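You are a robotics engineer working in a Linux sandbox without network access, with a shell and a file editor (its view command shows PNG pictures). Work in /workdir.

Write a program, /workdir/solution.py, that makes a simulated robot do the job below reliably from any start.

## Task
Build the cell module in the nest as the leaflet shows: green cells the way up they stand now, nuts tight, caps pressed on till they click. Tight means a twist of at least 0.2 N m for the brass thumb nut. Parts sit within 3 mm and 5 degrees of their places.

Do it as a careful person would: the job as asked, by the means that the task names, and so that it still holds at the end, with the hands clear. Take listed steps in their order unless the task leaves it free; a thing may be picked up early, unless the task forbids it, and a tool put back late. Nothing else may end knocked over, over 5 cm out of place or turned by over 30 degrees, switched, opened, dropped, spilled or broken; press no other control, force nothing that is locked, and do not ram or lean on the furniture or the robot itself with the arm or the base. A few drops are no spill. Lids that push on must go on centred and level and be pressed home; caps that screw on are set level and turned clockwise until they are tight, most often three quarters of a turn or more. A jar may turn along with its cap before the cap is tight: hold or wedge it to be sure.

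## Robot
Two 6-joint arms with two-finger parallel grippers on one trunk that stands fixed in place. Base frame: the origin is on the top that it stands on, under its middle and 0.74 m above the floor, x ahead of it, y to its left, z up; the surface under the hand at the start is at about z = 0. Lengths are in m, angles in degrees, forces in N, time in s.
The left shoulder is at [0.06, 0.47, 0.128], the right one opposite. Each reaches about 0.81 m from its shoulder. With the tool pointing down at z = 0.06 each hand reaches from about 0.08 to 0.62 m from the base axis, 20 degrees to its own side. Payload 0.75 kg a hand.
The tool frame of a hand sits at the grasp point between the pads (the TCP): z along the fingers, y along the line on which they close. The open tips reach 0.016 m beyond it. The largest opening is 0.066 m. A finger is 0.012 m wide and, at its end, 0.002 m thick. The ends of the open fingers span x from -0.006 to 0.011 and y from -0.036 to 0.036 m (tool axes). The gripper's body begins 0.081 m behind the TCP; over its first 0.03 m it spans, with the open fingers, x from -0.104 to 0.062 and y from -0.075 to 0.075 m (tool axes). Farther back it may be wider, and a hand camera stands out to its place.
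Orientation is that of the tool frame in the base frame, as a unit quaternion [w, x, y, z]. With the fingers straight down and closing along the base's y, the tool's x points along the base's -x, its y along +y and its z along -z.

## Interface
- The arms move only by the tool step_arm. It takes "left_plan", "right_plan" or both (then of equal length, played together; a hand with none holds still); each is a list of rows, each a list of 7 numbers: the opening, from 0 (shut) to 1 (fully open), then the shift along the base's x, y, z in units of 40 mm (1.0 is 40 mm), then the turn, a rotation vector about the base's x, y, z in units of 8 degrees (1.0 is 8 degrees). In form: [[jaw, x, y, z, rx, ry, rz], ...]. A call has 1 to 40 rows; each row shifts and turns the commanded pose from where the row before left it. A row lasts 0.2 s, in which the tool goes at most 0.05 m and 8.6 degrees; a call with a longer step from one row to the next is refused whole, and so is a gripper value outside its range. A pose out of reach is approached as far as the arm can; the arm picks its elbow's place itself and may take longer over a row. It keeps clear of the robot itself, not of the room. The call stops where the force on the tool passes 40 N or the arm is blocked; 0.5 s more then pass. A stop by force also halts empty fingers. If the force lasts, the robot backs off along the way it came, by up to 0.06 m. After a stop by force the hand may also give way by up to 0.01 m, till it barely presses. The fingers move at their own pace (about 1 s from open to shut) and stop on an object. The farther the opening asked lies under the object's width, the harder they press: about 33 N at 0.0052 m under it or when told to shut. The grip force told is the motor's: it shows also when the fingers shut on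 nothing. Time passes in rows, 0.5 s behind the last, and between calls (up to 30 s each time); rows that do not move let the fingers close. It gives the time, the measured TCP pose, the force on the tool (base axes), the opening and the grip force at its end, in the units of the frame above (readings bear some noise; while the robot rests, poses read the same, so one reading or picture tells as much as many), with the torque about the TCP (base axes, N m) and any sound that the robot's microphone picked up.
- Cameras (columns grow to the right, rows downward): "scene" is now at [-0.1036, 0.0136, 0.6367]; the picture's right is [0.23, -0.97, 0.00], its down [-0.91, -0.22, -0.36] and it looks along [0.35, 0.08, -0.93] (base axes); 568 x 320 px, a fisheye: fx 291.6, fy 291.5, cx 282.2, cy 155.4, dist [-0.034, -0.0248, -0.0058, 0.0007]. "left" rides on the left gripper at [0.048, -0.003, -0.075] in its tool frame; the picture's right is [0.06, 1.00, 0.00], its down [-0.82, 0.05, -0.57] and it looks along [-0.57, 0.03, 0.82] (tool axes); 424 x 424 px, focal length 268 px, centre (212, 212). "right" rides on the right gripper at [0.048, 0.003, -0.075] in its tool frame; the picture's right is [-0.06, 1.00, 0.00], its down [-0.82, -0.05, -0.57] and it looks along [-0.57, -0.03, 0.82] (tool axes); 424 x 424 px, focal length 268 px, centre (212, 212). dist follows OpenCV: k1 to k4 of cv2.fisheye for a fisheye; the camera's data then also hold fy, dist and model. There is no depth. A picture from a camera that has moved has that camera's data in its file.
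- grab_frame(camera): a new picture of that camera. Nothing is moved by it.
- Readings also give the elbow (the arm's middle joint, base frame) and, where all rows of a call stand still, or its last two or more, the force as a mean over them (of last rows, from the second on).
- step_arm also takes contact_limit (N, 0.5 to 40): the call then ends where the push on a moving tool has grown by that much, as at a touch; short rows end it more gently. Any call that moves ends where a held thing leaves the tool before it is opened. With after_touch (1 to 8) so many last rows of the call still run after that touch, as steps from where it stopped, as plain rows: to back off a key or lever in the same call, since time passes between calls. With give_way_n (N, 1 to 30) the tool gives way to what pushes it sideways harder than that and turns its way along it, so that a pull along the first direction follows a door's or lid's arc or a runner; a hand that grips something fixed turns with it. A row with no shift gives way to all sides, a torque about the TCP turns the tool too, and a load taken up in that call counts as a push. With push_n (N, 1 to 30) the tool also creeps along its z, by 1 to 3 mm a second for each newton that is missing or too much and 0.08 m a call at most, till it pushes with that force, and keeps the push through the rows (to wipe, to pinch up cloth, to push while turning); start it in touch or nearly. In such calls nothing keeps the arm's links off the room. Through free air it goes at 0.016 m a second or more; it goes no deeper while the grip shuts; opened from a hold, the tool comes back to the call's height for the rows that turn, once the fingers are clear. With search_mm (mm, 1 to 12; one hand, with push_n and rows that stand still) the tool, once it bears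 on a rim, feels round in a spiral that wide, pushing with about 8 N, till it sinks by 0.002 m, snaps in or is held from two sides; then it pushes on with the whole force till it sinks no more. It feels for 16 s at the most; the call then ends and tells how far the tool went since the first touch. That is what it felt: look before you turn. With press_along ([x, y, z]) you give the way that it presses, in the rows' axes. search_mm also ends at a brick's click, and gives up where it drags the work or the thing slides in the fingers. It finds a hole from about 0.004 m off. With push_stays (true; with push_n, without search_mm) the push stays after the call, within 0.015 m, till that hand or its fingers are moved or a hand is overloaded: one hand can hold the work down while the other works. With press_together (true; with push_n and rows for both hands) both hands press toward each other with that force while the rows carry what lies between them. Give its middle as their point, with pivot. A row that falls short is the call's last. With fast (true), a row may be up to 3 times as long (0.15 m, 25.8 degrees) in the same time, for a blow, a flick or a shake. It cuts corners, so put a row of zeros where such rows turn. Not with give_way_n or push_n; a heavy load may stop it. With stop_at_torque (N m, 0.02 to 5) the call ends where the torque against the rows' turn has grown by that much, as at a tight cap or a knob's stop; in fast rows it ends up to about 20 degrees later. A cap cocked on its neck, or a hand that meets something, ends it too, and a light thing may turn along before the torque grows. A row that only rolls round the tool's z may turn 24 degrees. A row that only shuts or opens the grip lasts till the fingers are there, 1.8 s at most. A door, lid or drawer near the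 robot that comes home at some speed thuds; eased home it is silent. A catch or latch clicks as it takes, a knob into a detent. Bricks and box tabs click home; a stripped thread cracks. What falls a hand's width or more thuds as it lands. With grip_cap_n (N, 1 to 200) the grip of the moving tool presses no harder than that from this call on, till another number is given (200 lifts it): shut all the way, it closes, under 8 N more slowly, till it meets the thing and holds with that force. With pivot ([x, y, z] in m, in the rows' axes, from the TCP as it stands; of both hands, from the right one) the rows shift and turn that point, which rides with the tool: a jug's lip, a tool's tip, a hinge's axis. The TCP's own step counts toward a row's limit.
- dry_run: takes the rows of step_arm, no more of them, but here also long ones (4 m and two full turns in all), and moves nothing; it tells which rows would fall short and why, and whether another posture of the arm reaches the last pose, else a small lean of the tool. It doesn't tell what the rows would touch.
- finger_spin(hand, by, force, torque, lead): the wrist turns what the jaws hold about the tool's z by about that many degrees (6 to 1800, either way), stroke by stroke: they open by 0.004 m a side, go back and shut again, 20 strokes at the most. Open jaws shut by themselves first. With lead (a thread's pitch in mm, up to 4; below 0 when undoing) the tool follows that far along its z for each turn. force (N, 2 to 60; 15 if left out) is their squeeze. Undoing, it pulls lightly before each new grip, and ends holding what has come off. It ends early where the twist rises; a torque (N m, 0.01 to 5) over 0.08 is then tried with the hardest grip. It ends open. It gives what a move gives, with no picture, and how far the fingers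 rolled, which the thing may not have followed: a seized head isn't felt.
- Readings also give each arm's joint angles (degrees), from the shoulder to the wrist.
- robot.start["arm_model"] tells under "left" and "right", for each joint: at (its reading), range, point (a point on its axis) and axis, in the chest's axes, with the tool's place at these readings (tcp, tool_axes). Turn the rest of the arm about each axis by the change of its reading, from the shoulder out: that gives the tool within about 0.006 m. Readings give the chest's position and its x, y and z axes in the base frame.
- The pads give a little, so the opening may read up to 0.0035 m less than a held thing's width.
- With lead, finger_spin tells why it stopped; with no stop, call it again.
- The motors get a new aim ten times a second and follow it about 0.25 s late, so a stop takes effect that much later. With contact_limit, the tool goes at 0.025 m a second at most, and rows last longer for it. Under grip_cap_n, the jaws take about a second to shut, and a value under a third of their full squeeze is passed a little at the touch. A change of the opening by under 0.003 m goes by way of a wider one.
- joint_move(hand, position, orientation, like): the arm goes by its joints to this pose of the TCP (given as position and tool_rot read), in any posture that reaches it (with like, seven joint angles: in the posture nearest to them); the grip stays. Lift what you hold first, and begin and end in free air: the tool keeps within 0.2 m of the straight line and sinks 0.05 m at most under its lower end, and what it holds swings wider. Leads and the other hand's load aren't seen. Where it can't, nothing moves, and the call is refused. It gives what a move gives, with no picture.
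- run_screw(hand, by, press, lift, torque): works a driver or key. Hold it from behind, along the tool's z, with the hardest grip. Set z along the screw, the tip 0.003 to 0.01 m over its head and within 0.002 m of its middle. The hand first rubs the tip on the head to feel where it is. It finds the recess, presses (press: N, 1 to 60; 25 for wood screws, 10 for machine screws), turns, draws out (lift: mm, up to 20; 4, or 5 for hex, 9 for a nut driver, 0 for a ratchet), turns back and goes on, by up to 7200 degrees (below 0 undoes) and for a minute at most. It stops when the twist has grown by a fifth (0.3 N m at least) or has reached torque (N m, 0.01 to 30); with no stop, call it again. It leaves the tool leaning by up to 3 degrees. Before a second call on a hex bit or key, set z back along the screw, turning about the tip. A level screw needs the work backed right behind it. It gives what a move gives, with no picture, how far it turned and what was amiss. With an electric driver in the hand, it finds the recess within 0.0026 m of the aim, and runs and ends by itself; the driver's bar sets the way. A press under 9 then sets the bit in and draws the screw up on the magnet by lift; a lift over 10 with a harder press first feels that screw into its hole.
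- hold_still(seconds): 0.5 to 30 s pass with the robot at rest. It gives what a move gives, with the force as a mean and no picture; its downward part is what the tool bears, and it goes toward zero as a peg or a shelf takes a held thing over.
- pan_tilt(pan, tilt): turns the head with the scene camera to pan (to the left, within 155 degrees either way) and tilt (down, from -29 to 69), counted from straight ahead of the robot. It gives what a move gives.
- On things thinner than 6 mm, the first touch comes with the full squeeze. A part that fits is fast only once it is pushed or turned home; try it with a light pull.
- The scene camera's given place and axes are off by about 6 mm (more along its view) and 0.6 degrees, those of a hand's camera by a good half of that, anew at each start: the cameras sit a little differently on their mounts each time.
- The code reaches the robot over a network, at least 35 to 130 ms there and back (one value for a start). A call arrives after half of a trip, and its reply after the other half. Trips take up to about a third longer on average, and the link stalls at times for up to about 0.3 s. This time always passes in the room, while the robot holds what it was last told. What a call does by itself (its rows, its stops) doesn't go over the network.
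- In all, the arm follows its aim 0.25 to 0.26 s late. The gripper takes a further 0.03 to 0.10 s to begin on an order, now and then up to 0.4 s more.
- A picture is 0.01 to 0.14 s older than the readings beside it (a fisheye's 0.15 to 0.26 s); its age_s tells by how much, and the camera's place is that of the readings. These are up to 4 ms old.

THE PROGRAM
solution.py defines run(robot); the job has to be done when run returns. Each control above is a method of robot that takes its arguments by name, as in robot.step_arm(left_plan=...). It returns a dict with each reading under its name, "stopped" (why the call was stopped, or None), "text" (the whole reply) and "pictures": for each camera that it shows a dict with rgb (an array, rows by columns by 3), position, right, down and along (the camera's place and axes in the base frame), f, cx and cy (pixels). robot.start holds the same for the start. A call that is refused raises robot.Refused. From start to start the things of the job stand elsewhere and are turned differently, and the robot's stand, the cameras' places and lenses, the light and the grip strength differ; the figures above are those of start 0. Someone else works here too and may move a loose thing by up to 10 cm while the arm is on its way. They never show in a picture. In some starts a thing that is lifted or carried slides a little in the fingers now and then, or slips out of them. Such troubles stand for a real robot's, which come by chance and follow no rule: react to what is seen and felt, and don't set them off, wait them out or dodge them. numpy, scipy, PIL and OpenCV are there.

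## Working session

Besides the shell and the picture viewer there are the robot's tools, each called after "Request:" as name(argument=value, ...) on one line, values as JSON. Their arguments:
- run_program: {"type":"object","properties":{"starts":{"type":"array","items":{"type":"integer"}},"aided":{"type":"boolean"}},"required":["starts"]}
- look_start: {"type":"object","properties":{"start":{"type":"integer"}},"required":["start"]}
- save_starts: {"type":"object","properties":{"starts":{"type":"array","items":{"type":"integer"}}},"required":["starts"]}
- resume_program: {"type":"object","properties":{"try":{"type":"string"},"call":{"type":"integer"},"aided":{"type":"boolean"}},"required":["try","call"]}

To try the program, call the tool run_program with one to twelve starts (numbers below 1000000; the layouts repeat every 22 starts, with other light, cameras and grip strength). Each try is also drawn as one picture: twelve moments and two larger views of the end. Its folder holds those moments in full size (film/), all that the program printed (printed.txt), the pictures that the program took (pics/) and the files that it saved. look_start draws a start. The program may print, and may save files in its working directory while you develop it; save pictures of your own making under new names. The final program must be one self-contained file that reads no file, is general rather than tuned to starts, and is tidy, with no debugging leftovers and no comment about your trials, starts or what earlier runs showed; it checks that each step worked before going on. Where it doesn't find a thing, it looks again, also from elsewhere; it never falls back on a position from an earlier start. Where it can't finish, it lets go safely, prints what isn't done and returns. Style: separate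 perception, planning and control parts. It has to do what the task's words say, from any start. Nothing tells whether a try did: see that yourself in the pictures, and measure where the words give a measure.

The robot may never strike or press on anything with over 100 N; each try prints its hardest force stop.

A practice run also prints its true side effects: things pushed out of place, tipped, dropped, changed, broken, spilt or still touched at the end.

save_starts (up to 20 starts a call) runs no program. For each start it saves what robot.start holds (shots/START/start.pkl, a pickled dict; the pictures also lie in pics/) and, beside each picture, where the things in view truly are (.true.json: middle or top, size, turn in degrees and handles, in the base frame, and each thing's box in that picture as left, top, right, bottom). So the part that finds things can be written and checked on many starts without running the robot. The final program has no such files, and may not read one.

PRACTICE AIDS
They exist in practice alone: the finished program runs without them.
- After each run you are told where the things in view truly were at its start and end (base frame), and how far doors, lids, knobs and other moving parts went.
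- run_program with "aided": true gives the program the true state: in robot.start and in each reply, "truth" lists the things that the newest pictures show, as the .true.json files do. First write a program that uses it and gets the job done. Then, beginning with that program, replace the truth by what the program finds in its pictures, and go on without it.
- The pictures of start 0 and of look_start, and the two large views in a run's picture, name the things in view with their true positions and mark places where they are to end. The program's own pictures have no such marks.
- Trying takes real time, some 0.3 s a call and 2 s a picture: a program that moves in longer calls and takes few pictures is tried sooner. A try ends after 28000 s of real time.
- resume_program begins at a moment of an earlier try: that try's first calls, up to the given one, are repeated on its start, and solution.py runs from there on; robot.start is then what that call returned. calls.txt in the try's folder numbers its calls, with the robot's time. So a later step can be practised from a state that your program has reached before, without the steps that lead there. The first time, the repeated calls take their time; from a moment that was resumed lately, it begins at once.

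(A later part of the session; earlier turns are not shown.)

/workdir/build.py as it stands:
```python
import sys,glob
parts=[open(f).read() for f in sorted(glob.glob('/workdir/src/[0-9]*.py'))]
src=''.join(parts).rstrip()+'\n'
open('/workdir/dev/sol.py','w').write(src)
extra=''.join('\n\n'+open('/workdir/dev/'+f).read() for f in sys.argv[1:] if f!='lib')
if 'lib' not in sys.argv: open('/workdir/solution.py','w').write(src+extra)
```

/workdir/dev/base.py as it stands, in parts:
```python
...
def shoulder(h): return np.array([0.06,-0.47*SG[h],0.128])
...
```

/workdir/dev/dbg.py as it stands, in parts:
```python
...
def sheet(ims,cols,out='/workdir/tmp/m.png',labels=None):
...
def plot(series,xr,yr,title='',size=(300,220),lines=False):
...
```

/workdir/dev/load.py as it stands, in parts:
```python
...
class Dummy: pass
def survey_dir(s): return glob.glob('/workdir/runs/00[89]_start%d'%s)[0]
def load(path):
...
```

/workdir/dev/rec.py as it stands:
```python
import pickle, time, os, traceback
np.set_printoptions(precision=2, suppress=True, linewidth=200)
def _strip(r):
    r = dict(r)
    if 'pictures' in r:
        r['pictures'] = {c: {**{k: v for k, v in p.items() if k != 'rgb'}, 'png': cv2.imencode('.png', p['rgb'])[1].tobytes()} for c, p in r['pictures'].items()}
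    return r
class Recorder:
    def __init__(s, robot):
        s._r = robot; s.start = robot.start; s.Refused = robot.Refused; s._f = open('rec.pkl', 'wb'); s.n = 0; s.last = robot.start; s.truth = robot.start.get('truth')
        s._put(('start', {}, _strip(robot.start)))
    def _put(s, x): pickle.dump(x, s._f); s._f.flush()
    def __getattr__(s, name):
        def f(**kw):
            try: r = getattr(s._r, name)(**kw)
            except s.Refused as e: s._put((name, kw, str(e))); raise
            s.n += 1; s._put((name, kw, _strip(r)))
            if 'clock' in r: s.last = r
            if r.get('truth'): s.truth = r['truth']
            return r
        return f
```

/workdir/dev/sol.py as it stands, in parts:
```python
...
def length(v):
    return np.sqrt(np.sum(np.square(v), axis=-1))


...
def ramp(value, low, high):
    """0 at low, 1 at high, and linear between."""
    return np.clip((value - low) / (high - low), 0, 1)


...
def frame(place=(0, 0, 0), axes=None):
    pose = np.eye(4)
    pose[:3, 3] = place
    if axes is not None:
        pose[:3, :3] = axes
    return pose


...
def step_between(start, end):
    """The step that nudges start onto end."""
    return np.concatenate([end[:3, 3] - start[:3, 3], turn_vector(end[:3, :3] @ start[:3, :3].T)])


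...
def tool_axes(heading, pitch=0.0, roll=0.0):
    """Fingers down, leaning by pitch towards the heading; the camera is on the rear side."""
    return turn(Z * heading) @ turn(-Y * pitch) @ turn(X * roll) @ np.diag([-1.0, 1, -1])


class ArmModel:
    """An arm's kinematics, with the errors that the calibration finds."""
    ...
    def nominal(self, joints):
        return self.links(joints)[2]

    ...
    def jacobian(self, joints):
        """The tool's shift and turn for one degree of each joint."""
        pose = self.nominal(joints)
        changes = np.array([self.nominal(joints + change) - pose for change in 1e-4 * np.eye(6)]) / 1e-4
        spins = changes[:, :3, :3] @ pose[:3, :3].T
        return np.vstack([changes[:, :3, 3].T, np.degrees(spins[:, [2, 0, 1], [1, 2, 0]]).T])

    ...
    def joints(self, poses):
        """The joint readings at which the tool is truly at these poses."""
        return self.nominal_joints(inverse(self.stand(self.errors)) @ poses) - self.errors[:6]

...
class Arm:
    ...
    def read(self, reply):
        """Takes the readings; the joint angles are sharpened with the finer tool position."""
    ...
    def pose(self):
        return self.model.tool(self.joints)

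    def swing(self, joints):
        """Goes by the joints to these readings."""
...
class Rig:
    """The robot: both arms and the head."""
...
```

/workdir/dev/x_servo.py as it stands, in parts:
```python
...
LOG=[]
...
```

View /workdir/tmp/m.png

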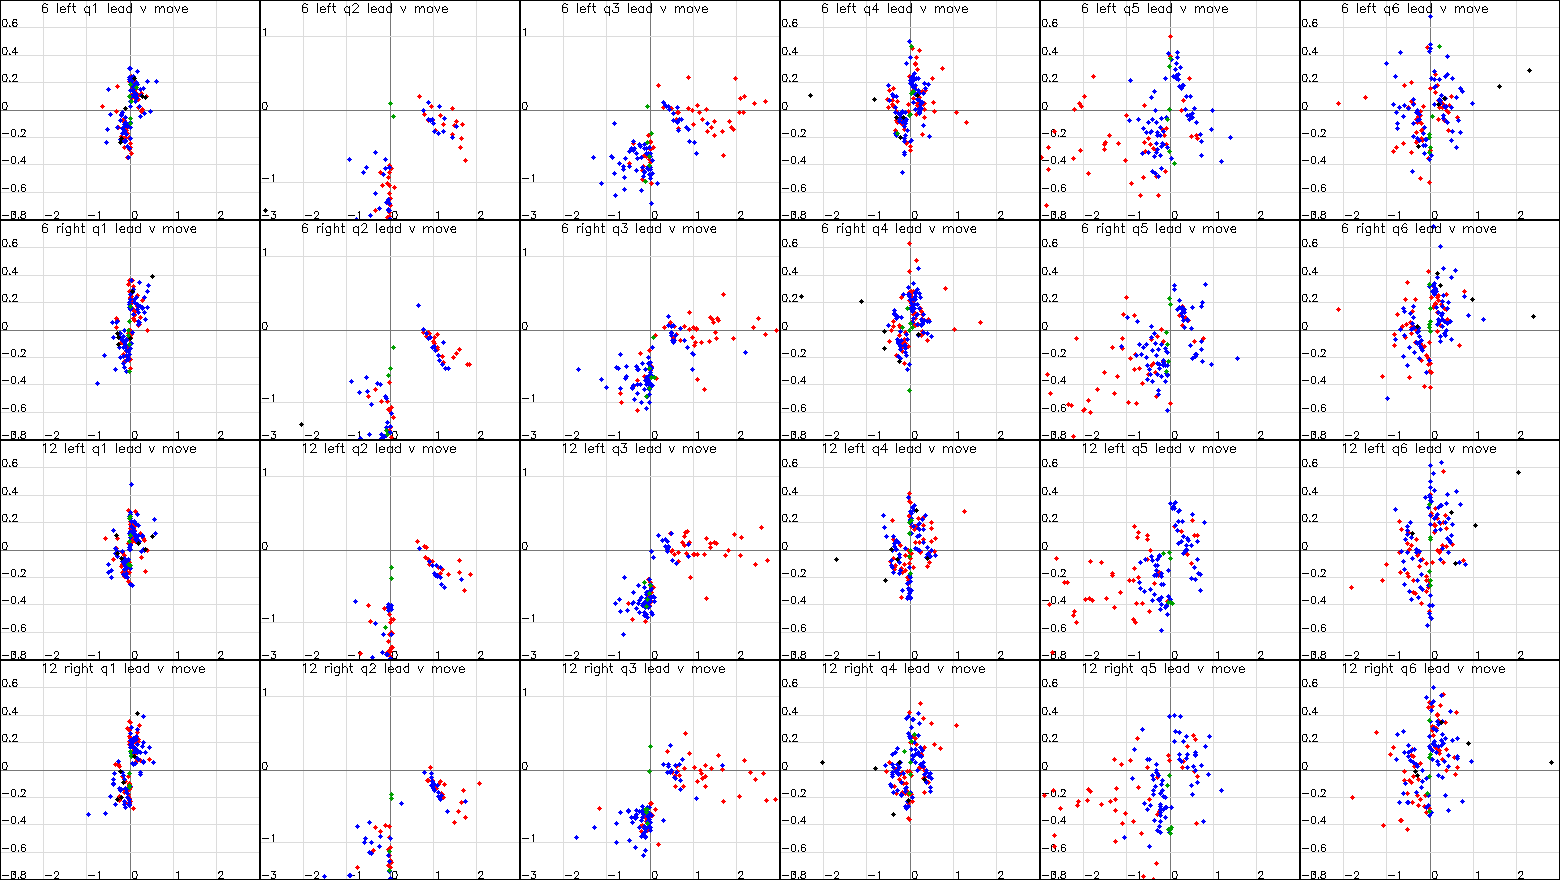

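```bash
cd /workdir && cat > dev/x_hyst.py <<'E'
def run(robot):
    rig=Rig(robot); LOG=[]
    for arm in rig.arms.values(): arm.swing(arm.model.joints(frame((260,arm.model.side*470,260),tool_axes(0))))
    A=np.array([.6,1.6,1.0,.7,.9,.9])
    arm=rig.arms['left']
    for n,(x,y,h,p) in enumerate([(250,50,-90,10),(150,250,0,0)]):
        q=arm.model.joints(frame((x,y,220.),tool_axes(h,p))); arm.swing(q)
        for rows,N in ((1,16),(4,6)):
            tri=np.r_[np.linspace(0,1,N+1),np.linspace(1,-1,2*N+1)[1:],np.linspace(-1,1,2*N+1)[1:],np.linspace(1,0,N+1)[1:]]
            prev=0
            for u in tri:
                r=arm.run([arm.model.nominal(q+A*(prev+(u-prev)*k/rows)) for k in range(1,rows+1)]); prev=u
                LOG.append((n,rows,A*u,arm.joints-q,r['clock'],arm.force,np.array(r['left_torque'])))
    pickle.dump(LOG,open('log.pkl','wb'))
E
python build.py rec.py x_hyst.py
```

```text
(no output)
```

Request:
run_program(starts=[6,12])

```text
start 6: the program ran to its end; ended at 268 s after 272 calls; force stops 0; side effects: none; picture: runs/012_start6/film.png
truly, at the start (base frame, m): black cell carrier middle [0.216, -0.25, 0.042], turned 24.0 degrees; green battery cell middle [0.364, 0.425, 0.033], turned 90.0 degrees; green battery cell middle [0.222, 0.184, 0.033], turned 57.0 degrees; green battery cell middle [0.15, 0.247, 0.033], turned -33.0 degrees; green battery cell middle [0.157, -0.064, 0.033], turned -71.0 degrees; green battery cell middle [0.295, 0.139, 0.033], turned 151.0 degrees; green battery cell middle [0.481, 0.148, 0.033], turned -77.0 degrees; green battery cell middle [0.21, 0.038, 0.033], turned 53.0 degrees; green battery cell middle [0.239, 0.374, 0.033], turned 19.0 degrees; green battery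 cell middle [0.265, 0.426, 0.033], turned -141.0 degrees; green battery cell middle [0.223, 0.322, 0.033], turned -60.0 degrees; green battery cell middle [0.425, 0.158, 0.033], turned -172.0 degrees; green battery cell middle [0.477, -0.08, 0.033], turned 136.0 degrees; black top plate middle [0.414, -0.302, 0.009], turned -115.0 degrees; aluminium busbar middle [0.388, -0.199, 0.016], turned -34.0 degrees; copper busbar middle [0.481, 0.299, 0.011], turned 45.0 degrees
truly, at the end (base frame, m): black cell carrier middle [0.216, -0.25, 0.042], turned 24.0 degrees; green battery cell middle [0.364, 0.425, 0.033], turned 90.0 degrees; green battery cell middle [0.222, 0.184, 0.033], turned 57.0 degrees; green battery cell middle [0.15, 0.247, 0.033], turned -33.0 degrees; green battery cell middle [0.157, -0.064, 0.033], turned -71.0 degrees; green battery cell middle [0.295, 0.139, 0.033], turned 151.0 degrees; green battery cell middle [0.481, 0.148, 0.033], turned -77.0 degrees; green battery cell middle [0.21, 0.038, 0.033], turned 53.0 degrees; green battery cell middle [0.239, 0.374, 0.033], turned 19.0 degrees; green battery cell middle [0.265, 0.426, 0.033], turned -141.0 degrees; green battery cell middle [0.223, 0.322, 0.033], turned -60.0 degrees; green battery cell middle [0.425, 0.158, 0.033], turned -172.0 degrees; green battery cell middle [0.477, -0.08, 0.033], turned 136.0 degrees; black top plate middle [0.414, -0.302, 0.009], turned -115.0 degrees; aluminium busbar middle [0.388, -0.199, 0.016], turned -34.0 degrees; copper busbar middle [0.481, 0.299, 0.011], turned 45.0 degrees

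start 12: the program ran to its end; ended at 280 s after 272 calls; force stops 0; side effects: none; picture: runs/012_start12/film.png
truly, at the start (base frame, m): black cell carrier middle [0.156, -0.241, 0.042], turned 179.0 degrees; green battery cell middle [0.102, 0.292, 0.033], turned 56.0 degrees; green battery cell middle [0.121, 0.146, 0.033], turned 141.0 degrees; green battery cell middle [0.529, 0.154, 0.033], turned 79.0 degrees; green battery cell middle [0.516, 0.08, 0.033], turned -17.0 degrees; green battery cell middle [0.514, 0.268, 0.033], turned 137.0 degrees; green battery cell middle [0.348, 0.364, 0.033], turned 35.0 degrees; green battery cell middle [0.39, 0.397, 0.033], turned 155.0 degrees; green battery cell middle [0.154, 0.068, 0.033], turned -6.0 degrees; green battery cell middle [0.531, 0.225, 0.033], turned 72.0 degrees; green battery cell middle [0.294, 0.301, 0.038], turned -99.0 degrees; green battery cell middle [0.503, 0.025, 0.033], turned -34.0 degrees; green battery cell middle [0.17, 0.393, 0.033], turned 123.0 degrees; black top plate middle [0.349, -0.266, 0.009], turned -77.0 degrees; aluminium busbar middle [0.428, 0.051, 0.025], turned 113.0 degrees; copper busbar middle [0.328, -0.159, 0.017], turned 176.0 degrees
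truly, at the end (base frame, m): black cell carrier middle [0.156, -0.241, 0.042], turned 179.0 degrees; green battery cell middle [0.102, 0.292, 0.033], turned 56.0 degrees; green battery cell middle [0.121, 0.146, 0.033], turned 141.0 degrees; green battery cell middle [0.529, 0.154, 0.033], turned 79.0 degrees; green battery cell middle [0.516, 0.08, 0.033], turned -17.0 degrees; green battery cell middle [0.514, 0.268, 0.033], turned 137.0 degrees; green battery cell middle [0.348, 0.364, 0.033], turned 35.0 degrees; green battery cell middle [0.39, 0.397, 0.033], turned 155.0 degrees; green battery cell middle [0.154, 0.068, 0.033], turned -6.0 degrees; green battery cell middle [0.531, 0.225, 0.033], turned 72.0 degrees; green battery cell middle [0.294, 0.301, 0.038], turned -99.0 degrees; green battery cell middle [0.503, 0.025, 0.033], turned -34.0 degrees; green battery cell middle [0.17, 0.393, 0.033], turned 123.0 degrees; black top plate middle [0.349, -0.266, 0.009], turned -77.0 degrees; aluminium busbar middle [0.428, 0.051, 0.025], turned 113.0 degrees; copper busbar middle [0.328, -0.159, 0.017], turned 176.0 degrees
```

```bash
cd /workdir/dev && cat > s2.py <<'E'
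from dbg import *
ims=[]
for s in (6,12):
  for n in (0,1):
    L=[e for e in pickle.load(open('../runs/012_start%d/log.pkl'%s,'rb')) if e[0]==n]
    for j in range(6):
        S=[]
        for rows,c in ((1,'r'),(4,'b')):
            E=[e for e in L if e[1]==rows]
            S.append(([e[2][j] for e in E],[e[3][j] for e in E],c))
        A=[.6,1.6,1.0,.7,.9,.9][j]*1.1; c=np.mean([e[3][j] for e in L])
        ims.append(plot(S,(-A,A),(c-A,c+A),'%d pose%d q%d q v cmd'%(s,n,j+1),(280,240),True))
sheet(ims,6)
E
python s2.py 2>&1 | tail -3
```

```text
(no output)
```

View /workdir/tmp/m.png

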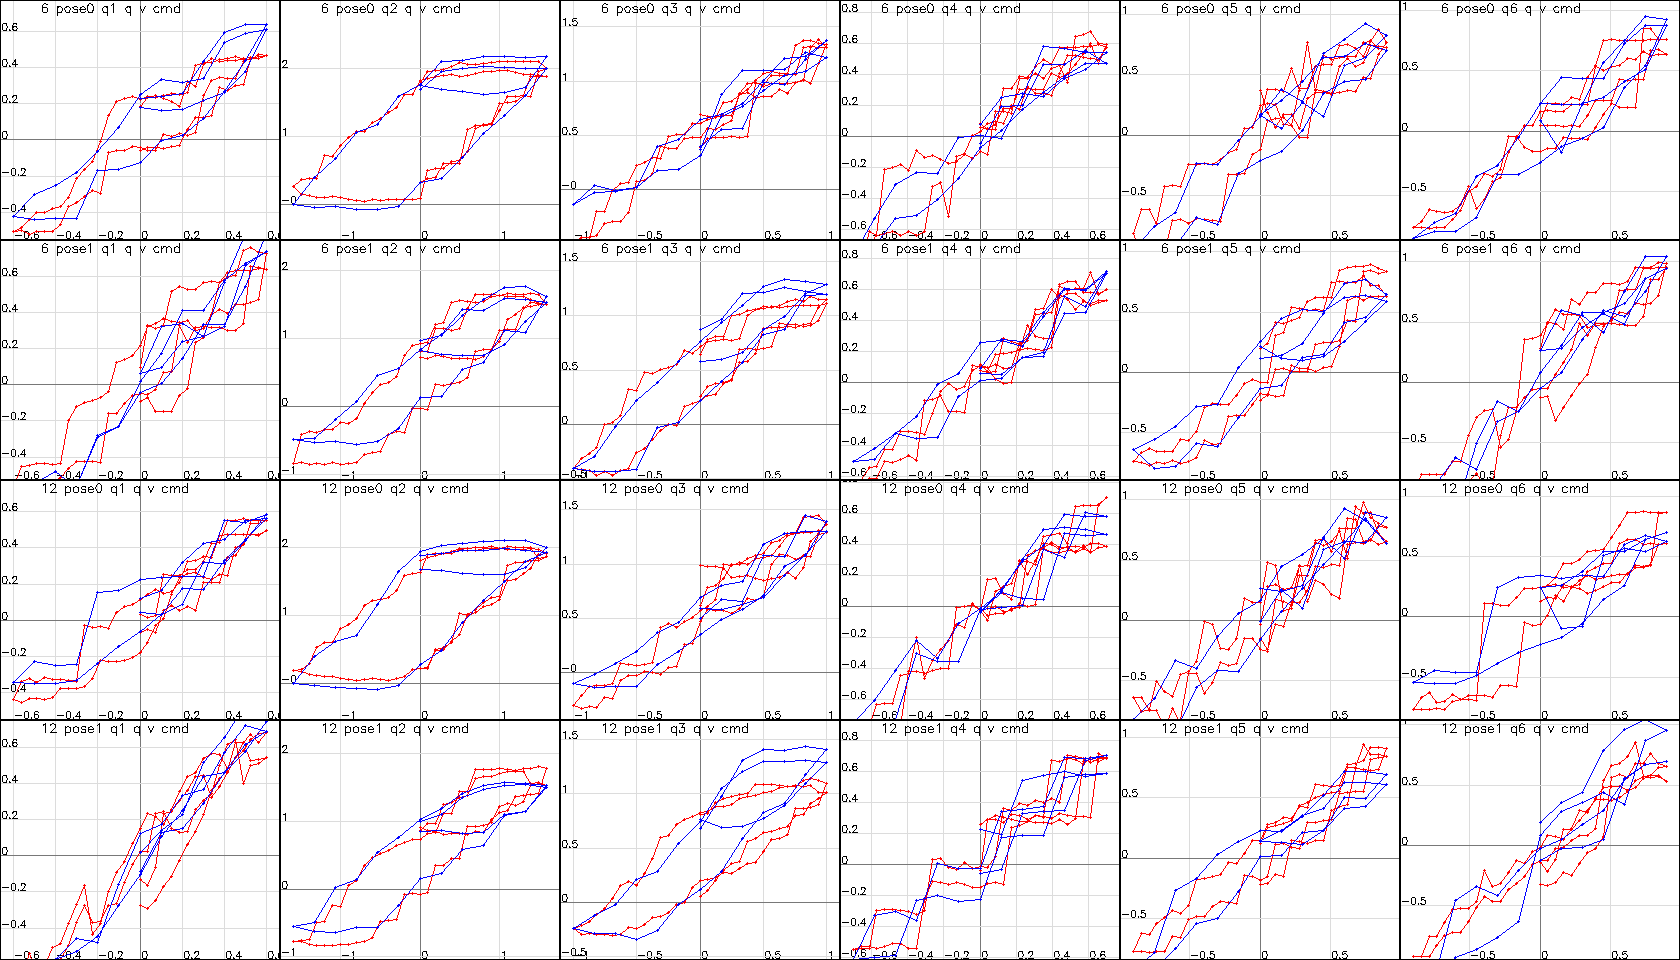

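```bash
cd /workdir && cat > dev/x_hyst.py <<'E'
def run(robot):
    rig=Rig(robot); LOG=[]
    for arm in rig.arms.values(): arm.swing(arm.model.joints(frame((260,arm.model.side*470,260),tool_axes(0))))
    arm=rig.arms['left']
    q=arm.model.joints(frame((250,100,220.),tool_axes(-90,0))); arm.swing(q)
    def go(tag,d,rows=1,**o):
        r=arm.run([arm.model.nominal(q+d)]*rows,**o); LOG.append((tag,d,arm.joints-q,r['clock'],arm.force,np.array(r['left_torque']),np.array(r['left_joint angles']),np.array(r['left_position'])))
    for k in range(15): go('zero',np.zeros(6))
    for k in range(30): go('tiny',np.ones(6)*0.001*(k%2))
    for k in range(30): go('small',np.ones(6)*0.01*(k%2))
    for k in range(30): go('q6',np.eye(6)[5]*0.5*(k%2))
    tri=np.r_[np.arange(0,40),np.arange(40,0,-1)]*0.025
    for u in np.r_[tri,tri]: go('q1',np.eye(6)[0]*u)
    for k in range(30): go('q1big',np.eye(6)[0]*2*(k%2),2)
    for k in range(30): go('q1slow',np.eye(6)[0]*2*(k%2),1,contact_limit=40)
    pickle.dump(LOG,open('log.pkl','wb'))
E
python build.py rec.py x_hyst.py
```

```text
(no output)
```

Request:
run_program(starts=[6])

```text
start 6: the program ran to its end; ended at 284 s after 328 calls; force stops 0; side effects: none; picture: runs/013_start6/film.png
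truly, at the start (base frame, m): black cell carrier middle [0.216, -0.25, 0.042], turned 24.0 degrees; green battery cell middle [0.364, 0.425, 0.033], turned 90.0 degrees; green battery cell middle [0.222, 0.184, 0.033], turned 57.0 degrees; green battery cell middle [0.15, 0.247, 0.033], turned -33.0 degrees; green battery cell middle [0.157, -0.064, 0.033], turned -71.0 degrees; green battery cell middle [0.295, 0.139, 0.033], turned 151.0 degrees; green battery cell middle [0.481, 0.148, 0.033], turned -77.0 degrees; green battery cell middle [0.21, 0.038, 0.033], turned 53.0 degrees; green battery cell middle [0.239, 0.374, 0.033], turned 19.0 degrees; green battery cell middle [0.265, 0.426, 0.033], turned -141.0 degrees; green battery cell middle [0.223, 0.322, 0.033], turned -60.0 degrees; green battery cell middle [0.425, 0.158, 0.033], turned -172.0 degrees; green battery cell middle [0.477, -0.08, 0.033], turned 136.0 degrees; black top plate middle [0.414, -0.302, 0.009], turned -115.0 degrees; aluminium busbar middle [0.388, -0.199, 0.016], turned -34.0 degrees; copper busbar middle [0.481, 0.299, 0.011], turned 45.0 degrees
truly, at the end (base frame, m): black cell carrier middle [0.216, -0.25, 0.042], turned 24.0 degrees; green battery cell middle [0.364, 0.425, 0.033], turned 90.0 degrees; green battery cell middle [0.222, 0.184, 0.033], turned 57.0 degrees; green battery cell middle [0.15, 0.247, 0.033], turned -33.0 degrees; green battery cell middle [0.157, -0.064, 0.033], turned -71.0 degrees; green battery cell middle [0.295, 0.139, 0.033], turned 151.0 degrees; green battery cell middle [0.481, 0.148, 0.033], turned -77.0 degrees; green battery cell middle [0.21, 0.038, 0.033], turned 53.0 degrees; green battery cell middle [0.239, 0.374, 0.033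], turned 19.0 degrees; green battery cell middle [0.265, 0.426, 0.033], turned -141.0 degrees; green battery cell middle [0.223, 0.322, 0.033], turned -60.0 degrees; green battery cell middle [0.425, 0.158, 0.033], turned -172.0 degrees; green battery cell middle [0.477, -0.08, 0.033], turned 136.0 degrees; black top plate middle [0.414, -0.302, 0.009], turned -115.0 degrees; aluminium busbar middle [0.388, -0.199, 0.016], turned -34.0 degrees; copper busbar middle [0.481, 0.299, 0.011], turned 45.0 degrees
```

```bash
cd /workdir/dev && cat > s2.py <<'E'
from dbg import *
ims=[]
L=pickle.load(open('../runs/013_start6/log.pkl','rb'))
for j in range(6):
    y=np.array([e[2][j] for e in L]); c=np.array([e[1][j] for e in L]); m=np.median(y-c)
    ims.append(plot([(range(len(L)),y-m,'r'),(range(len(L)),c,'b')],(0,len(L)),(-.6,2.4 if j==0 else .9),'q%d'%(j+1),(1500,170),True))
sheet(ims,1)
E
python s2.py 2>&1 | tail -3
```

```text
(no output)
```

View /workdir/tmp/m.png

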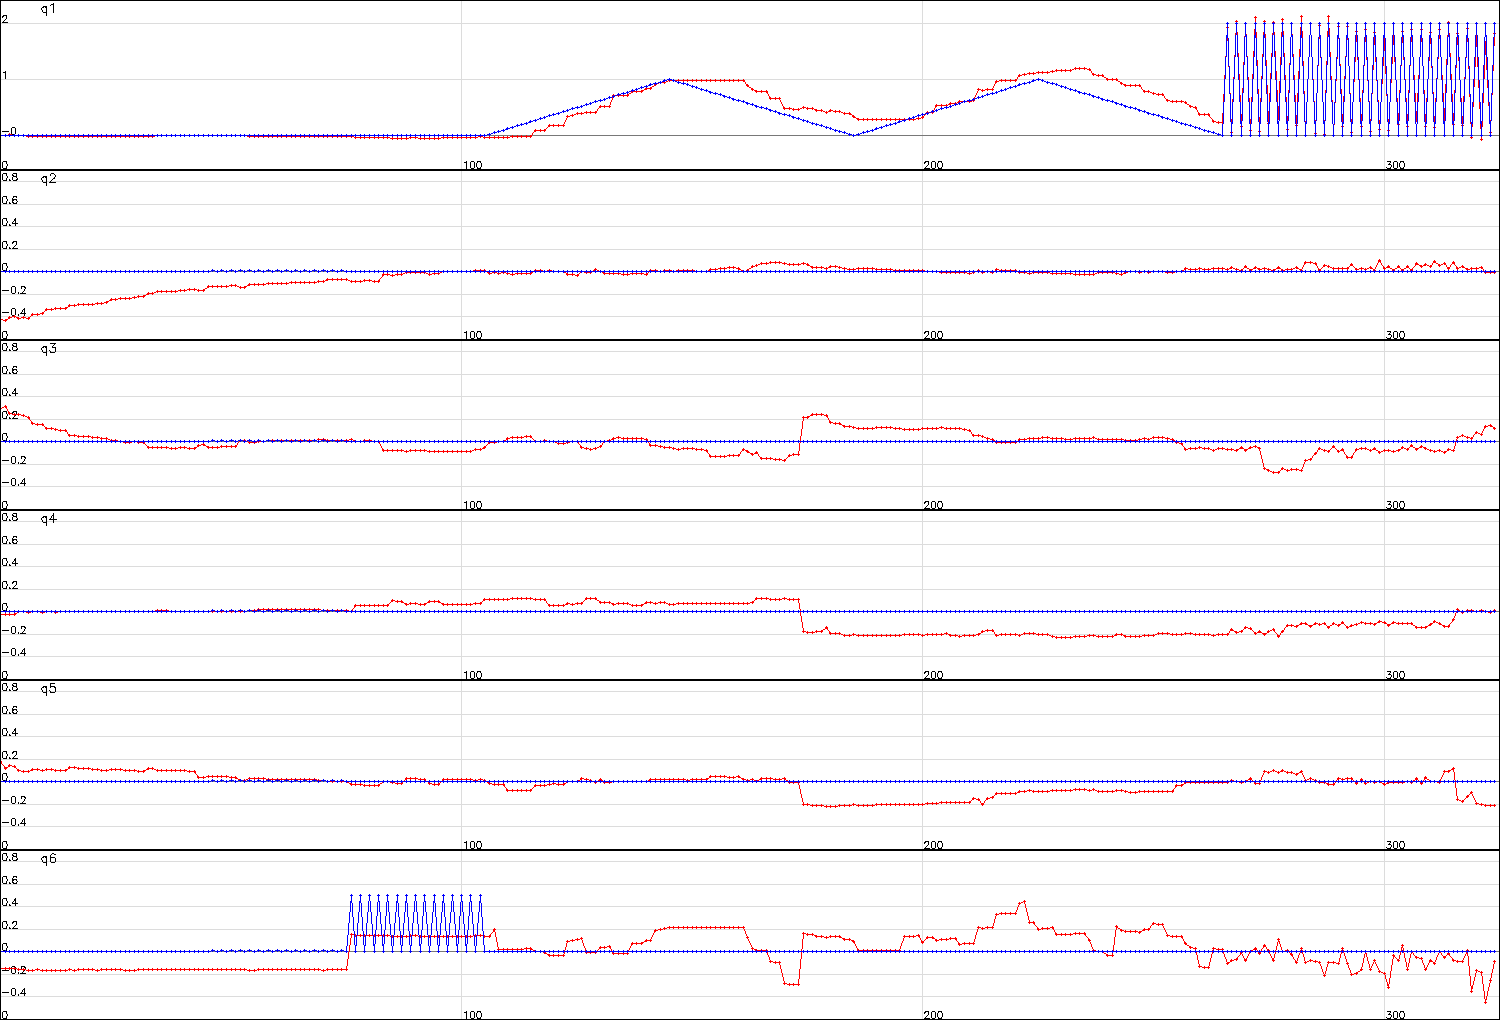

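```bash
cd /workdir/dev && cat > s2.py <<'E'
from dbg import *
ims=[]
L=pickle.load(open('../runs/013_start6/log.pkl','rb')); M=ArmModel('left')
q=M.joints(frame((250,100,220.),tool_axes(-90,0))); J=M.jacobian(q); J=np.vstack([np.degrees(J[:3])/1000,J[3:]])
T=np.array([J.T@np.r_[e[4],e[5]] for e in L]); D=np.array([e[1]-e[2] for e in L])
for j in range(6):
    k,b=np.polyfit(D[:,j],T[:,j],1); res=T[:,j]-k*D[:,j]-b; print(j,k,b,res.std(),np.corrcoef(D[:,j],T[:,j])[0,1])
    s=T[:,j].std()/D[:,j].std()*np.sign(k)
    ims.append(plot([(range(len(L)),D[:,j]-D[:,j].mean(),'r'),(range(len(L)),(T[:,j]-T[:,j].mean())/s,'b')],(0,len(L)),(-.6,.6),'q%d'%(j+1),(1500,170),True))
sheet(ims,1)
for e in L[168:180]: print(e[2],e[4],e[5],e[7],e[3])
E
python s2.py 2>&1 | tail -30
```

```text
0 -0.21637674142821814 -0.03539391712550429 0.21607295291050685 -0.16319536960693462
1 0.09235192397283597 0.07665325747993623 0.36306140484598204 0.027757618417852112
2 -2.2852289144033935 -0.5342161619605531 0.9183378674411629 -0.23231927818815912
3 0.03421895224805061 -0.030480149583725705 0.1090534549011636 0.03708115706287983
4 -2.51703221493021 -0.15753782602071476 0.5212278365279982 -0.41023275466407066
5 0.010262693842843673 0.00231651543916108 0.02260416186658568 0.0765005569293879
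[ 0.64  0.88  0.2   0.12  0.18 -0.01] [-1.1  1.4 -0.8] [-0.01  0.    0.03] [0.25 0.1  0.21] 140.8
[ 0.64  0.88  0.2   0.12  0.18 -0.01] [-1.2  1.  -0.3] [ 0.02 -0.01  0.01] [0.25 0.1  0.21] 141.6
[ 0.47  0.87  0.18  0.13  0.19 -0.2 ] [ 1.2 -3.6  2.2] [ 0.12  0.05 -0.02] [0.25 0.1  0.21] 142.4
[ 0.46  0.86  0.23  0.13  0.16 -0.21] [ 1.8 -3.2  2.2] [0.09 0.05 0.02] [0.25 0.1  0.21] 143.2
[ 0.45  0.86  0.25  0.13  0.16 -0.21] [ 1.7 -3.4  2.2] [0.1  0.03 0.04] [0.25 0.1  0.21] 144.0
[ 0.45  0.86  0.25  0.13  0.16 -0.21] [ 1.3 -4.1  1.3] [0.09 0.04 0.05] [0.25 0.1  0.21] 144.8
[ 0.48  0.87  0.57 -0.16 -0.04  0.24] [ 4.2 -5.9  3.6] [0.26 0.22 0.  ] [0.25 0.1  0.21] 145.6
[ 0.47  0.87  0.57 -0.17 -0.04  0.23] [ 2.3 -4.4  1.2] [0.2  0.17 0.04] [0.25 0.1  0.21] 146.4
[ 0.47  0.84  0.59 -0.17 -0.05  0.23] [ 1.9 -3.1  1.4] [ 0.17  0.2  -0.02] [0.25 0.1  0.21] 147.2
[ 0.43  0.84  0.59 -0.16 -0.05  0.22] [-0.7  0.5 -2.5] [-0.06  0.05  0.04] [0.25 0.1  0.21] 148.0
[ 0.43  0.84  0.59 -0.16 -0.05  0.22] [-0.8  1.1 -0.8] [-0.03  0.07  0.03] [0.25 0.1  0.21] 148.8
[ 0.4   0.83  0.59 -0.12 -0.06  0.21] [-1.2  3.6 -3. ] [-0.1  -0.01 -0.02] [0.25 0.1  0.21] 149.7
```

View /workdir/tmp/m.png

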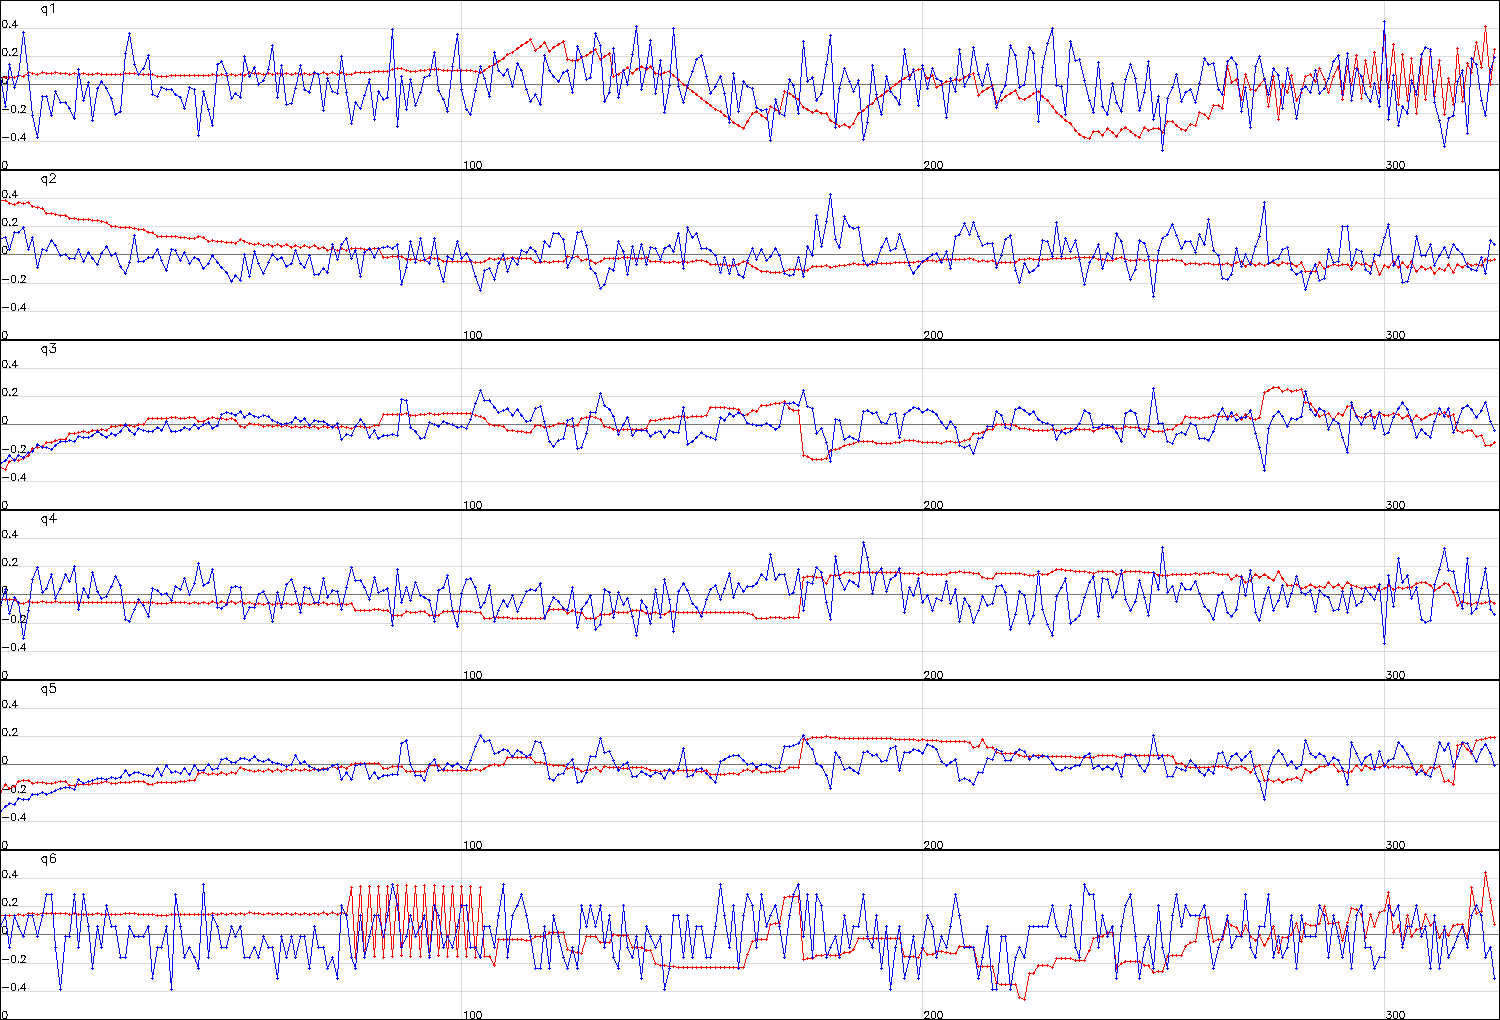

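```bash
cd /workdir/dev && cat > s3.py <<'E'
from load import *
A=[];B=[]
for s in range(20):
    rec=[]
    with open(survey_dir(s)+'/rec.pkl','rb') as f:
        while True:
            try: rec.append(pickle.load(f))
            except EOFError: break
    d=Dummy(); d.start=rec[0][2]; rig=Rig(d); a=[];b=[]
    for i,(n,k,r) in enumerate(rec):
        if n=='joint_move':
            arm=rig.arms[k['hand']]; arm.read(r); t=np.delete(k['like'],2); a.append(t-arm.joints)
            if i+1<len(rec) and rec[i+1][0]=='step_arm': arm.read(rec[i+1][2])
            b.append(t-arm.joints)
    A.append(a);B.append(b)
A=np.array(A);B=np.array(B)
for i in range(2,A.shape[1]): print(i,A[:,i].mean(0),A[:,i].std(0),(B-A)[:,i].mean(0),(B-A)[:,i].std(0))
print(rec[5][2]['text'] if 'text' in rec[5][2] else '', rec[6][2]['text'], rec[7][2]['text'])
E
python s3.py
```

```text
2 [ 0.01 -0.13 -1.04  0.37  0.39  0.25] [0.04 0.1  0.15 0.07 0.14 0.14] [ 0.   -0.09  0.14 -0.05 -0.1  -0.06] [0.01 0.1  0.11 0.04 0.14 0.07]
3 [ 0.22 -1.33  0.05 -0.49 -0.17 -0.07] [0.07 0.09 0.08 0.08 0.13 0.15] [-0.02  0.04 -0.08  0.12  0.05  0.03] [0.03 0.05 0.05 0.06 0.07 0.06]
4 [-0.13 -0.24 -0.8   0.54 -0.22 -0.34] [0.08 0.11 0.15 0.15 0.16 0.12] [-0.   -0.05  0.06 -0.1   0.04  0.08] [0.01 0.07 0.05 0.08 0.07 0.13]
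5 [ 0.19 -1.34 -0.06 -0.43 -0.22  0.3 ] [0.08 0.09 0.11 0.14 0.15 0.18] [-0.01  0.03 -0.06  0.14  0.05 -0.05] [0.02 0.05 0.08 0.08 0.09 0.1 ]
6 [ 0.13 -0.1  -0.88  0.1   0.44  0.19] [0.08 0.08 0.08 0.1  0.09 0.11] [-0.01 -0.03  0.05 -0.02 -0.07 -0.02] [0.03 0.04 0.03 0.03 0.07 0.03]
7 [-0.09 -0.75  0.07 -0.45 -0.16 -0.21] [0.15 0.07 0.09 0.12 0.06 0.16] [ 0.02  0.04 -0.1   0.11  0.05  0.05] [0.03 0.06 0.07 0.08 0.06 0.09]
8 [-0.12 -0.09 -0.96 -0.04 -0.28 -0.15] [0.08 0.09 0.12 0.1  0.18 0.2 ] [ 0.02 -0.03  0.06 -0.03  0.14  0.06] [0.04 0.04 0.04 0.07 0.15 0.11]
9 [ 0.03 -0.23 -1.12 -0.32  0.29  0.24] [0.05 0.19 0.34 0.11 0.21 0.12] [-0.   -0.09  0.19  0.03 -0.09 -0.03] [0.01 0.11 0.23 0.05 0.16 0.07]
10 [-0.15 -1.75 -0.12  0.35 -0.12  0.24] [0.04 0.11 0.19 0.11 0.14 0.15] [ 0.01  0.03 -0.04 -0.03  0.01 -0.06] [0.01 0.02 0.05 0.03 0.05 0.1 ]
11 [-0.08 -0.96  0.04 -0.15 -0.34  0.29] [0.1  0.11 0.11 0.14 0.13 0.2 ] [ 0.01  0.06 -0.12  0.04  0.06 -0.03] [0.03 0.08 0.1  0.14 0.13 0.15]
12 [ 0.11 -0.61 -0.12 -0.12  0.22 -0.23] [0.1  0.11 0.08 0.13 0.1  0.19] [0. 0. 0. 0. 0. 0.] [0. 0. 0. 0. 0. 0.]
13 [ 0.03 -0.14 -1.01  0.35  0.36  0.26] [0.06 0.09 0.14 0.1  0.14 0.1 ] [-0.   -0.1   0.16 -0.03 -0.09 -0.05] [0.01 0.1  0.13 0.04 0.13 0.07]
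14 [ 0.19 -1.35  0.07 -0.5  -0.2  -0.1 ] [0.07 0.09 0.13 0.09 0.15 0.12] [-0.02  0.05 -0.09  0.12  0.07  0.03] [0.06 0.04 0.06 0.07 0.05 0.07]
15 [-0.17 -0.21 -0.73  0.57 -0.21 -0.31] [0.07 0.08 0.16 0.14 0.15 0.2 ] [ 0.01 -0.03  0.02 -0.12  0.05  0.09] [0.03 0.05 0.03 0.07 0.04 0.13]
16 [ 0.2  -1.34 -0.07 -0.47 -0.27  0.37] [0.09 0.09 0.11 0.16 0.1  0.21] [-0.03  0.05 -0.06  0.19  0.04 -0.09] [0.07 0.05 0.07 0.15 0.06 0.16]
17 [ 0.13 -0.14 -0.87  0.12  0.39  0.14] [0.1  0.08 0.1  0.12 0.1  0.1 ] [-0.01 -0.05  0.06 -0.02 -0.09 -0.02] [0.05 0.06 0.04 0.04 0.07 0.03]
18 [-0.14 -0.76  0.05 -0.38 -0.18 -0.24] [0.1  0.09 0.1  0.1  0.09 0.12] [ 0.03  0.06 -0.1   0.07  0.08  0.08] [0.04 0.08 0.06 0.03 0.08 0.14]
19 [-0.17 -0.09 -0.98  0.   -0.3  -0.31] [0.08 0.08 0.11 0.13 0.14 0.17] [ 0.03 -0.06  0.08 -0.04  0.09  0.11] [0.06 0.05 0.06 0.08 0.08 0.16]
20 [ 0.01 -0.24 -1.12 -0.28  0.28  0.22] [0.05 0.15 0.28 0.12 0.23 0.12] [-0.   -0.11  0.23  0.03 -0.11 -0.02] [0.01 0.12 0.24 0.03 0.15 0.07]
21 [-0.13 -1.7  -0.19  0.34 -0.09  0.3 ] [0.06 0.11 0.17 0.1  0.17 0.18] [ 0.01  0.02 -0.02 -0.04 -0.01 -0.07] [0.02 0.02 0.03 0.05 0.04 0.11]
22 [-0.11 -0.96  0.02 -0.11 -0.32  0.27] [0.1  0.11 0.13 0.13 0.18 0.18] [ 0.03  0.06 -0.13  0.01  0.09 -0.01] [0.04 0.05 0.08 0.03 0.12 0.05]
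23 [ 0.13 -0.63 -0.11 -0.13  0.22 -0.21] [0.07 0.08 0.08 0.13 0.11 0.19] [0. 0. 0. 0. 0. 0.] [0. 0. 0. 0. 0. 0.]
taken clock: 7.9
left_position: [0.2202, 0.1211, 0.2641]
left_tool_rot: [-0.261, -0.001, 0.965, 0.008]
left_wrist_force: [-7.7, 10.4, -6.3]
left_torque: [-0.12, -0.23, 0.05]
left_width: 0.0661
left_grip_force: 0.0
left_joint angles: [53.4, 16.1, 0.0, 66.9, 25.9, 114.6, 60.7]
left_elbow: [0.1419, 0.3556, 0.3997]
right_position: [0.2604, -0.4702, 0.2573]
right_tool_rot: [-0.006, -0.002, 1.0, 0.001]
right_wrist_force: [6.3, 0.1, 4.3]
right_torque: [0.07, 0.24, -0.02]
right_width: 0.0663
right_grip_force: 0.1
right_joint angles: [-0.1, -29.2, 0.0, 112.0, 0.1, 98.1, -0.3]
right_elbow: [-0.036, -0.4693, 0.4188]
chest position: [-0.0, -0.0001, 0.128]
chest axes: [[1.0, 0.0, 0.0], [0.0, 1.0, 0.0], [0.0, 0.0, 1.0]]
head pan, tilt: [0.0, 61.9] clock: 8.7
left_position: [0.2205, 0.1207, 0.264]
left_tool_rot: [-0.261, -0.001, 0.965, 0.008]
left_wrist_force: [-7.6, 10.5, -6.6]
left_mean force: [-7.76, 10.57, -6.59]
left_torque: [-0.13, -0.23, 0.08]
left_width: 0.0661
left_grip_force: 0.1
left_joint angles: [53.4, 16.2, 0.0, 66.7, 25.9, 114.7, 60.8]
left_elbow: [0.1431, 0.3573, 0.3996]
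right_position: [0.2604, -0.4702, 0.2572]
right_tool_rot: [-0.007, -0.002, 1.0, 0.001]
right_wrist_force: [5.0, 0.7, 5.1]
right_mean force: [5.93, 0.73, 4.65]
right_torque: [0.03, 0.23, 0.03]
right_width: 0.0663
right_grip_force: 0.0
right_joint angles: [-0.1, -29.2, 0.0, 112.0, 0.1, 98.1, -0.3]
right_elbow: [-0.036, -0.4693, 0.4188]
left joints allow a turn about the tool's z of: [230.0, -110.0]
chest position: [-0.0, -0.0001, 0.128]
chest axes: [[1.0, 0.0, 0.0], [0.0, 1.0, 0.0], [0.0, 0.0, 1.0]]
head pan, tilt: [0.0, 61.9]
```

```bash
cd /workdir && cat > dev/x_servo.py <<'E'
PLUS=np.array([0.1,-0.22,-0.05,0.15,0.12,0.15]); MINUS=np.array([-0.1,-0.5,-0.65,-0.15,-0.22,-0.15])
LOG=[]
def step(arm,target,rows,tag):
    q0=arm.joints.copy(); lead=arm.cmd-q0; e=target-q0
    minus=MINUS.copy(); minus[1]=-0.003*length(arm.pose[:2,3]-arm.model.shoulder[:2])
    typ=np.where(e>0,PLUS,minus)
    small=np.where(e>0,np.maximum(lead,typ),np.minimum(lead,typ))
    w=ramp(np.abs(e),0.2,0.8)*0.7
    new=lead+ramp(np.abs(e),0.02,0.08)*(small+w*(typ-small)-lead)
    u=np.arange(1,rows+1)/rows; v=np.minimum(1,u*2)
    cmds=[q0+e*k+lead+(new-lead)*m for k,m in zip(u,v)]
    arm.run([arm.model.nominal(c) for c in cmds]); arm.cmd=cmds[-1]
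    err=step_between(arm.model.nominal(target),arm.model.nominal(arm.joints))
    LOG.append((tag,arm.hand,q0,lead,target,arm.cmd.copy(),arm.joints.copy(),err))
    return err
def run(robot):
    rig=Rig(robot); rng=np.random.default_rng(0)
    for arm in rig.arms.values(): arm.swing(arm.model.joints(frame((260,arm.model.side*470,260),tool_axes(0))))
    for arm in rig.arms.values():
        s=arm.model.side
        for n,(x,y,h,p) in enumerate([(250,100,-90,0),(280,-100,-90,30),(200,0,-90,10),(150,250,0,0),(400,300,-40,0),(260,-40,-90,20)]):
            P=lambda dz,d=0: arm.model.joints(frame(np.array((x,s*y,135.+dz))+d,tool_axes(s*h,p)))
            arm.swing(P(70)); arm.cmd=P(70)
            for k,(dz,rows) in enumerate(((30,3),(15,2),(8,2),(4,2),(2,2),(2,2),(2,2),(-4,3),(-16,4))): step(arm,P(dz),rows,'down%d'%k)
            for k in range(3):
                d=rng.normal(0,1.5,3)*(1,1,0)
                for i in range(4): step(arm,P(-16,d),2,'fine%d'%i)
            step(arm,P(70),5,'up')
        arm.swing(arm.model.joints(frame((260,arm.model.side*470,260),tool_axes(0))))
    for t in dict.fromkeys(e[0] for e in LOG):
        E=np.array([e[7] for e in LOG if e[0]==t]); print(t,E.mean(0),E.std(0))
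    pickle.dump(LOG,open('log.pkl','wb'))
E
python build.py rec.py x_servo.py
```

```text
(no output)
```

Request:
run_program(starts=[6])

```text
start 6: the program ran to its end; ended at 311 s after 280 calls; force stops 0; side effects: none; picture: runs/014_start6/film.png
truly, at the start (base frame, m): black cell carrier middle [0.216, -0.25, 0.042], turned 24.0 degrees; green battery cell middle [0.364, 0.425, 0.033], turned 90.0 degrees; green battery cell middle [0.222, 0.184, 0.033], turned 57.0 degrees; green battery cell middle [0.15, 0.247, 0.033], turned -33.0 degrees; green battery cell middle [0.157, -0.064, 0.033], turned -71.0 degrees; green battery cell middle [0.295, 0.139, 0.033], turned 151.0 degrees; green battery cell middle [0.481, 0.148, 0.033], turned -77.0 degrees; green battery cell middle [0.21, 0.038, 0.033], turned 53.0 degrees; green battery cell middle [0.239, 0.374, 0.033], turned 19.0 degrees; green battery cell middle [0.265, 0.426, 0.033], turned -141.0 degrees; green battery cell middle [0.223, 0.322, 0.033], turned -60.0 degrees; green battery cell middle [0.425, 0.158, 0.033], turned -172.0 degrees; green battery cell middle [0.477, -0.08, 0.033], turned 136.0 degrees; black top plate middle [0.414, -0.302, 0.009], turned -115.0 degrees; aluminium busbar middle [0.388, -0.199, 0.016], turned -34.0 degrees; copper busbar middle [0.481, 0.299, 0.011], turned 45.0 degrees
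truly, at the end (base frame, m): black cell carrier middle [0.216, -0.25, 0.042], turned 24.0 degrees; green battery cell middle [0.364, 0.425, 0.033], turned 90.0 degrees; green battery cell middle [0.222, 0.184, 0.033], turned 57.0 degrees; green battery cell middle [0.15, 0.247, 0.033], turned -33.0 degrees; green battery cell middle [0.157, -0.064, 0.033], turned -71.0 degrees; green battery cell middle [0.295, 0.139, 0.033], turned 151.0 degrees; green battery cell middle [0.481, 0.148, 0.033], turned -77.0 degrees; green battery cell middle [0.21, 0.038, 0.033], turned 53.0 degrees; green battery cell middle [0.239, 0.374, 0.033], turned 19.0 degrees; green battery cell middle [0.265, 0.426, 0.033], turned -141.0 degrees; green battery cell middle [0.223, 0.322, 0.033], turned -60.0 degrees; green battery cell middle [0.425, 0.158, 0.033], turned -172.0 degrees; green battery cell middle [0.477, -0.08, 0.033], turned 136.0 degrees; black top plate middle [0.414, -0.302, 0.009], turned -115.0 degrees; aluminium busbar middle [0.388, -0.199, 0.016], turned -34.0 degrees; copper busbar middle [0.481, 0.299, 0.011], turned 45.0 degrees
down0 [ 0.31  0.13 -1.72  0.07  0.08 -0.  ] [0.63 0.59 2.1  0.41 0.16 0.2 ]
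down1 [-0.07 -0.04  0.72 -0.03 -0.04  0.01] [0.61 0.45 0.81 0.15 0.12 0.15]
down2 [-0.39  0.03 -1.03  0.08  0.03 -0.01] [0.37 0.36 0.81 0.09 0.11 0.16]
down3 [-0.41 -0.01 -1.26 -0.01  0.06  0.02] [0.44 0.45 1.38 0.22 0.13 0.19]
down4 [-0.19  0.09 -1.24 -0.03  0.08 -0.03] [0.43 0.48 0.99 0.19 0.12 0.16]
down5 [-0.03 -0.11 -1.28 -0.04  0.08 -0.04] [0.36 0.5  0.57 0.17 0.16 0.14]
down6 [-0.06 -0.33 -0.37 -0.02 -0.01  0.09] [0.66 0.54 1.12 0.11 0.15 0.17]
down7 [-0.02 -0.23 -0.67 -0.07 -0.04 -0.  ] [0.52 0.84 1.43 0.21 0.22 0.1 ]
down8 [-0.04  0.03 -0.92 -0.04  0.02  0.03] [0.69 0.54 1.32 0.26 0.2  0.16]
fine0 [-0.34  0.2  -1.74  0.02  0.1   0.05] [0.84 0.7  1.65 0.27 0.15 0.19]
fine1 [-0.13 -0.03 -0.97  0.    0.1  -0.02] [0.6  0.74 1.29 0.26 0.15 0.15]
fine2 [ 0.12 -0.25 -0.54 -0.03 -0.02 -0.01] [0.64 0.71 1.31 0.23 0.15 0.16]
fine3 [-0.14  0.1  -0.25  0.06 -0.01 -0.01] [0.58 0.53 1.02 0.17 0.16 0.18]
up [ 0.02  0.1  -3.69  0.06  0.14  0.05] [0.44 0.88 1.55 0.4  0.16 0.17]
```

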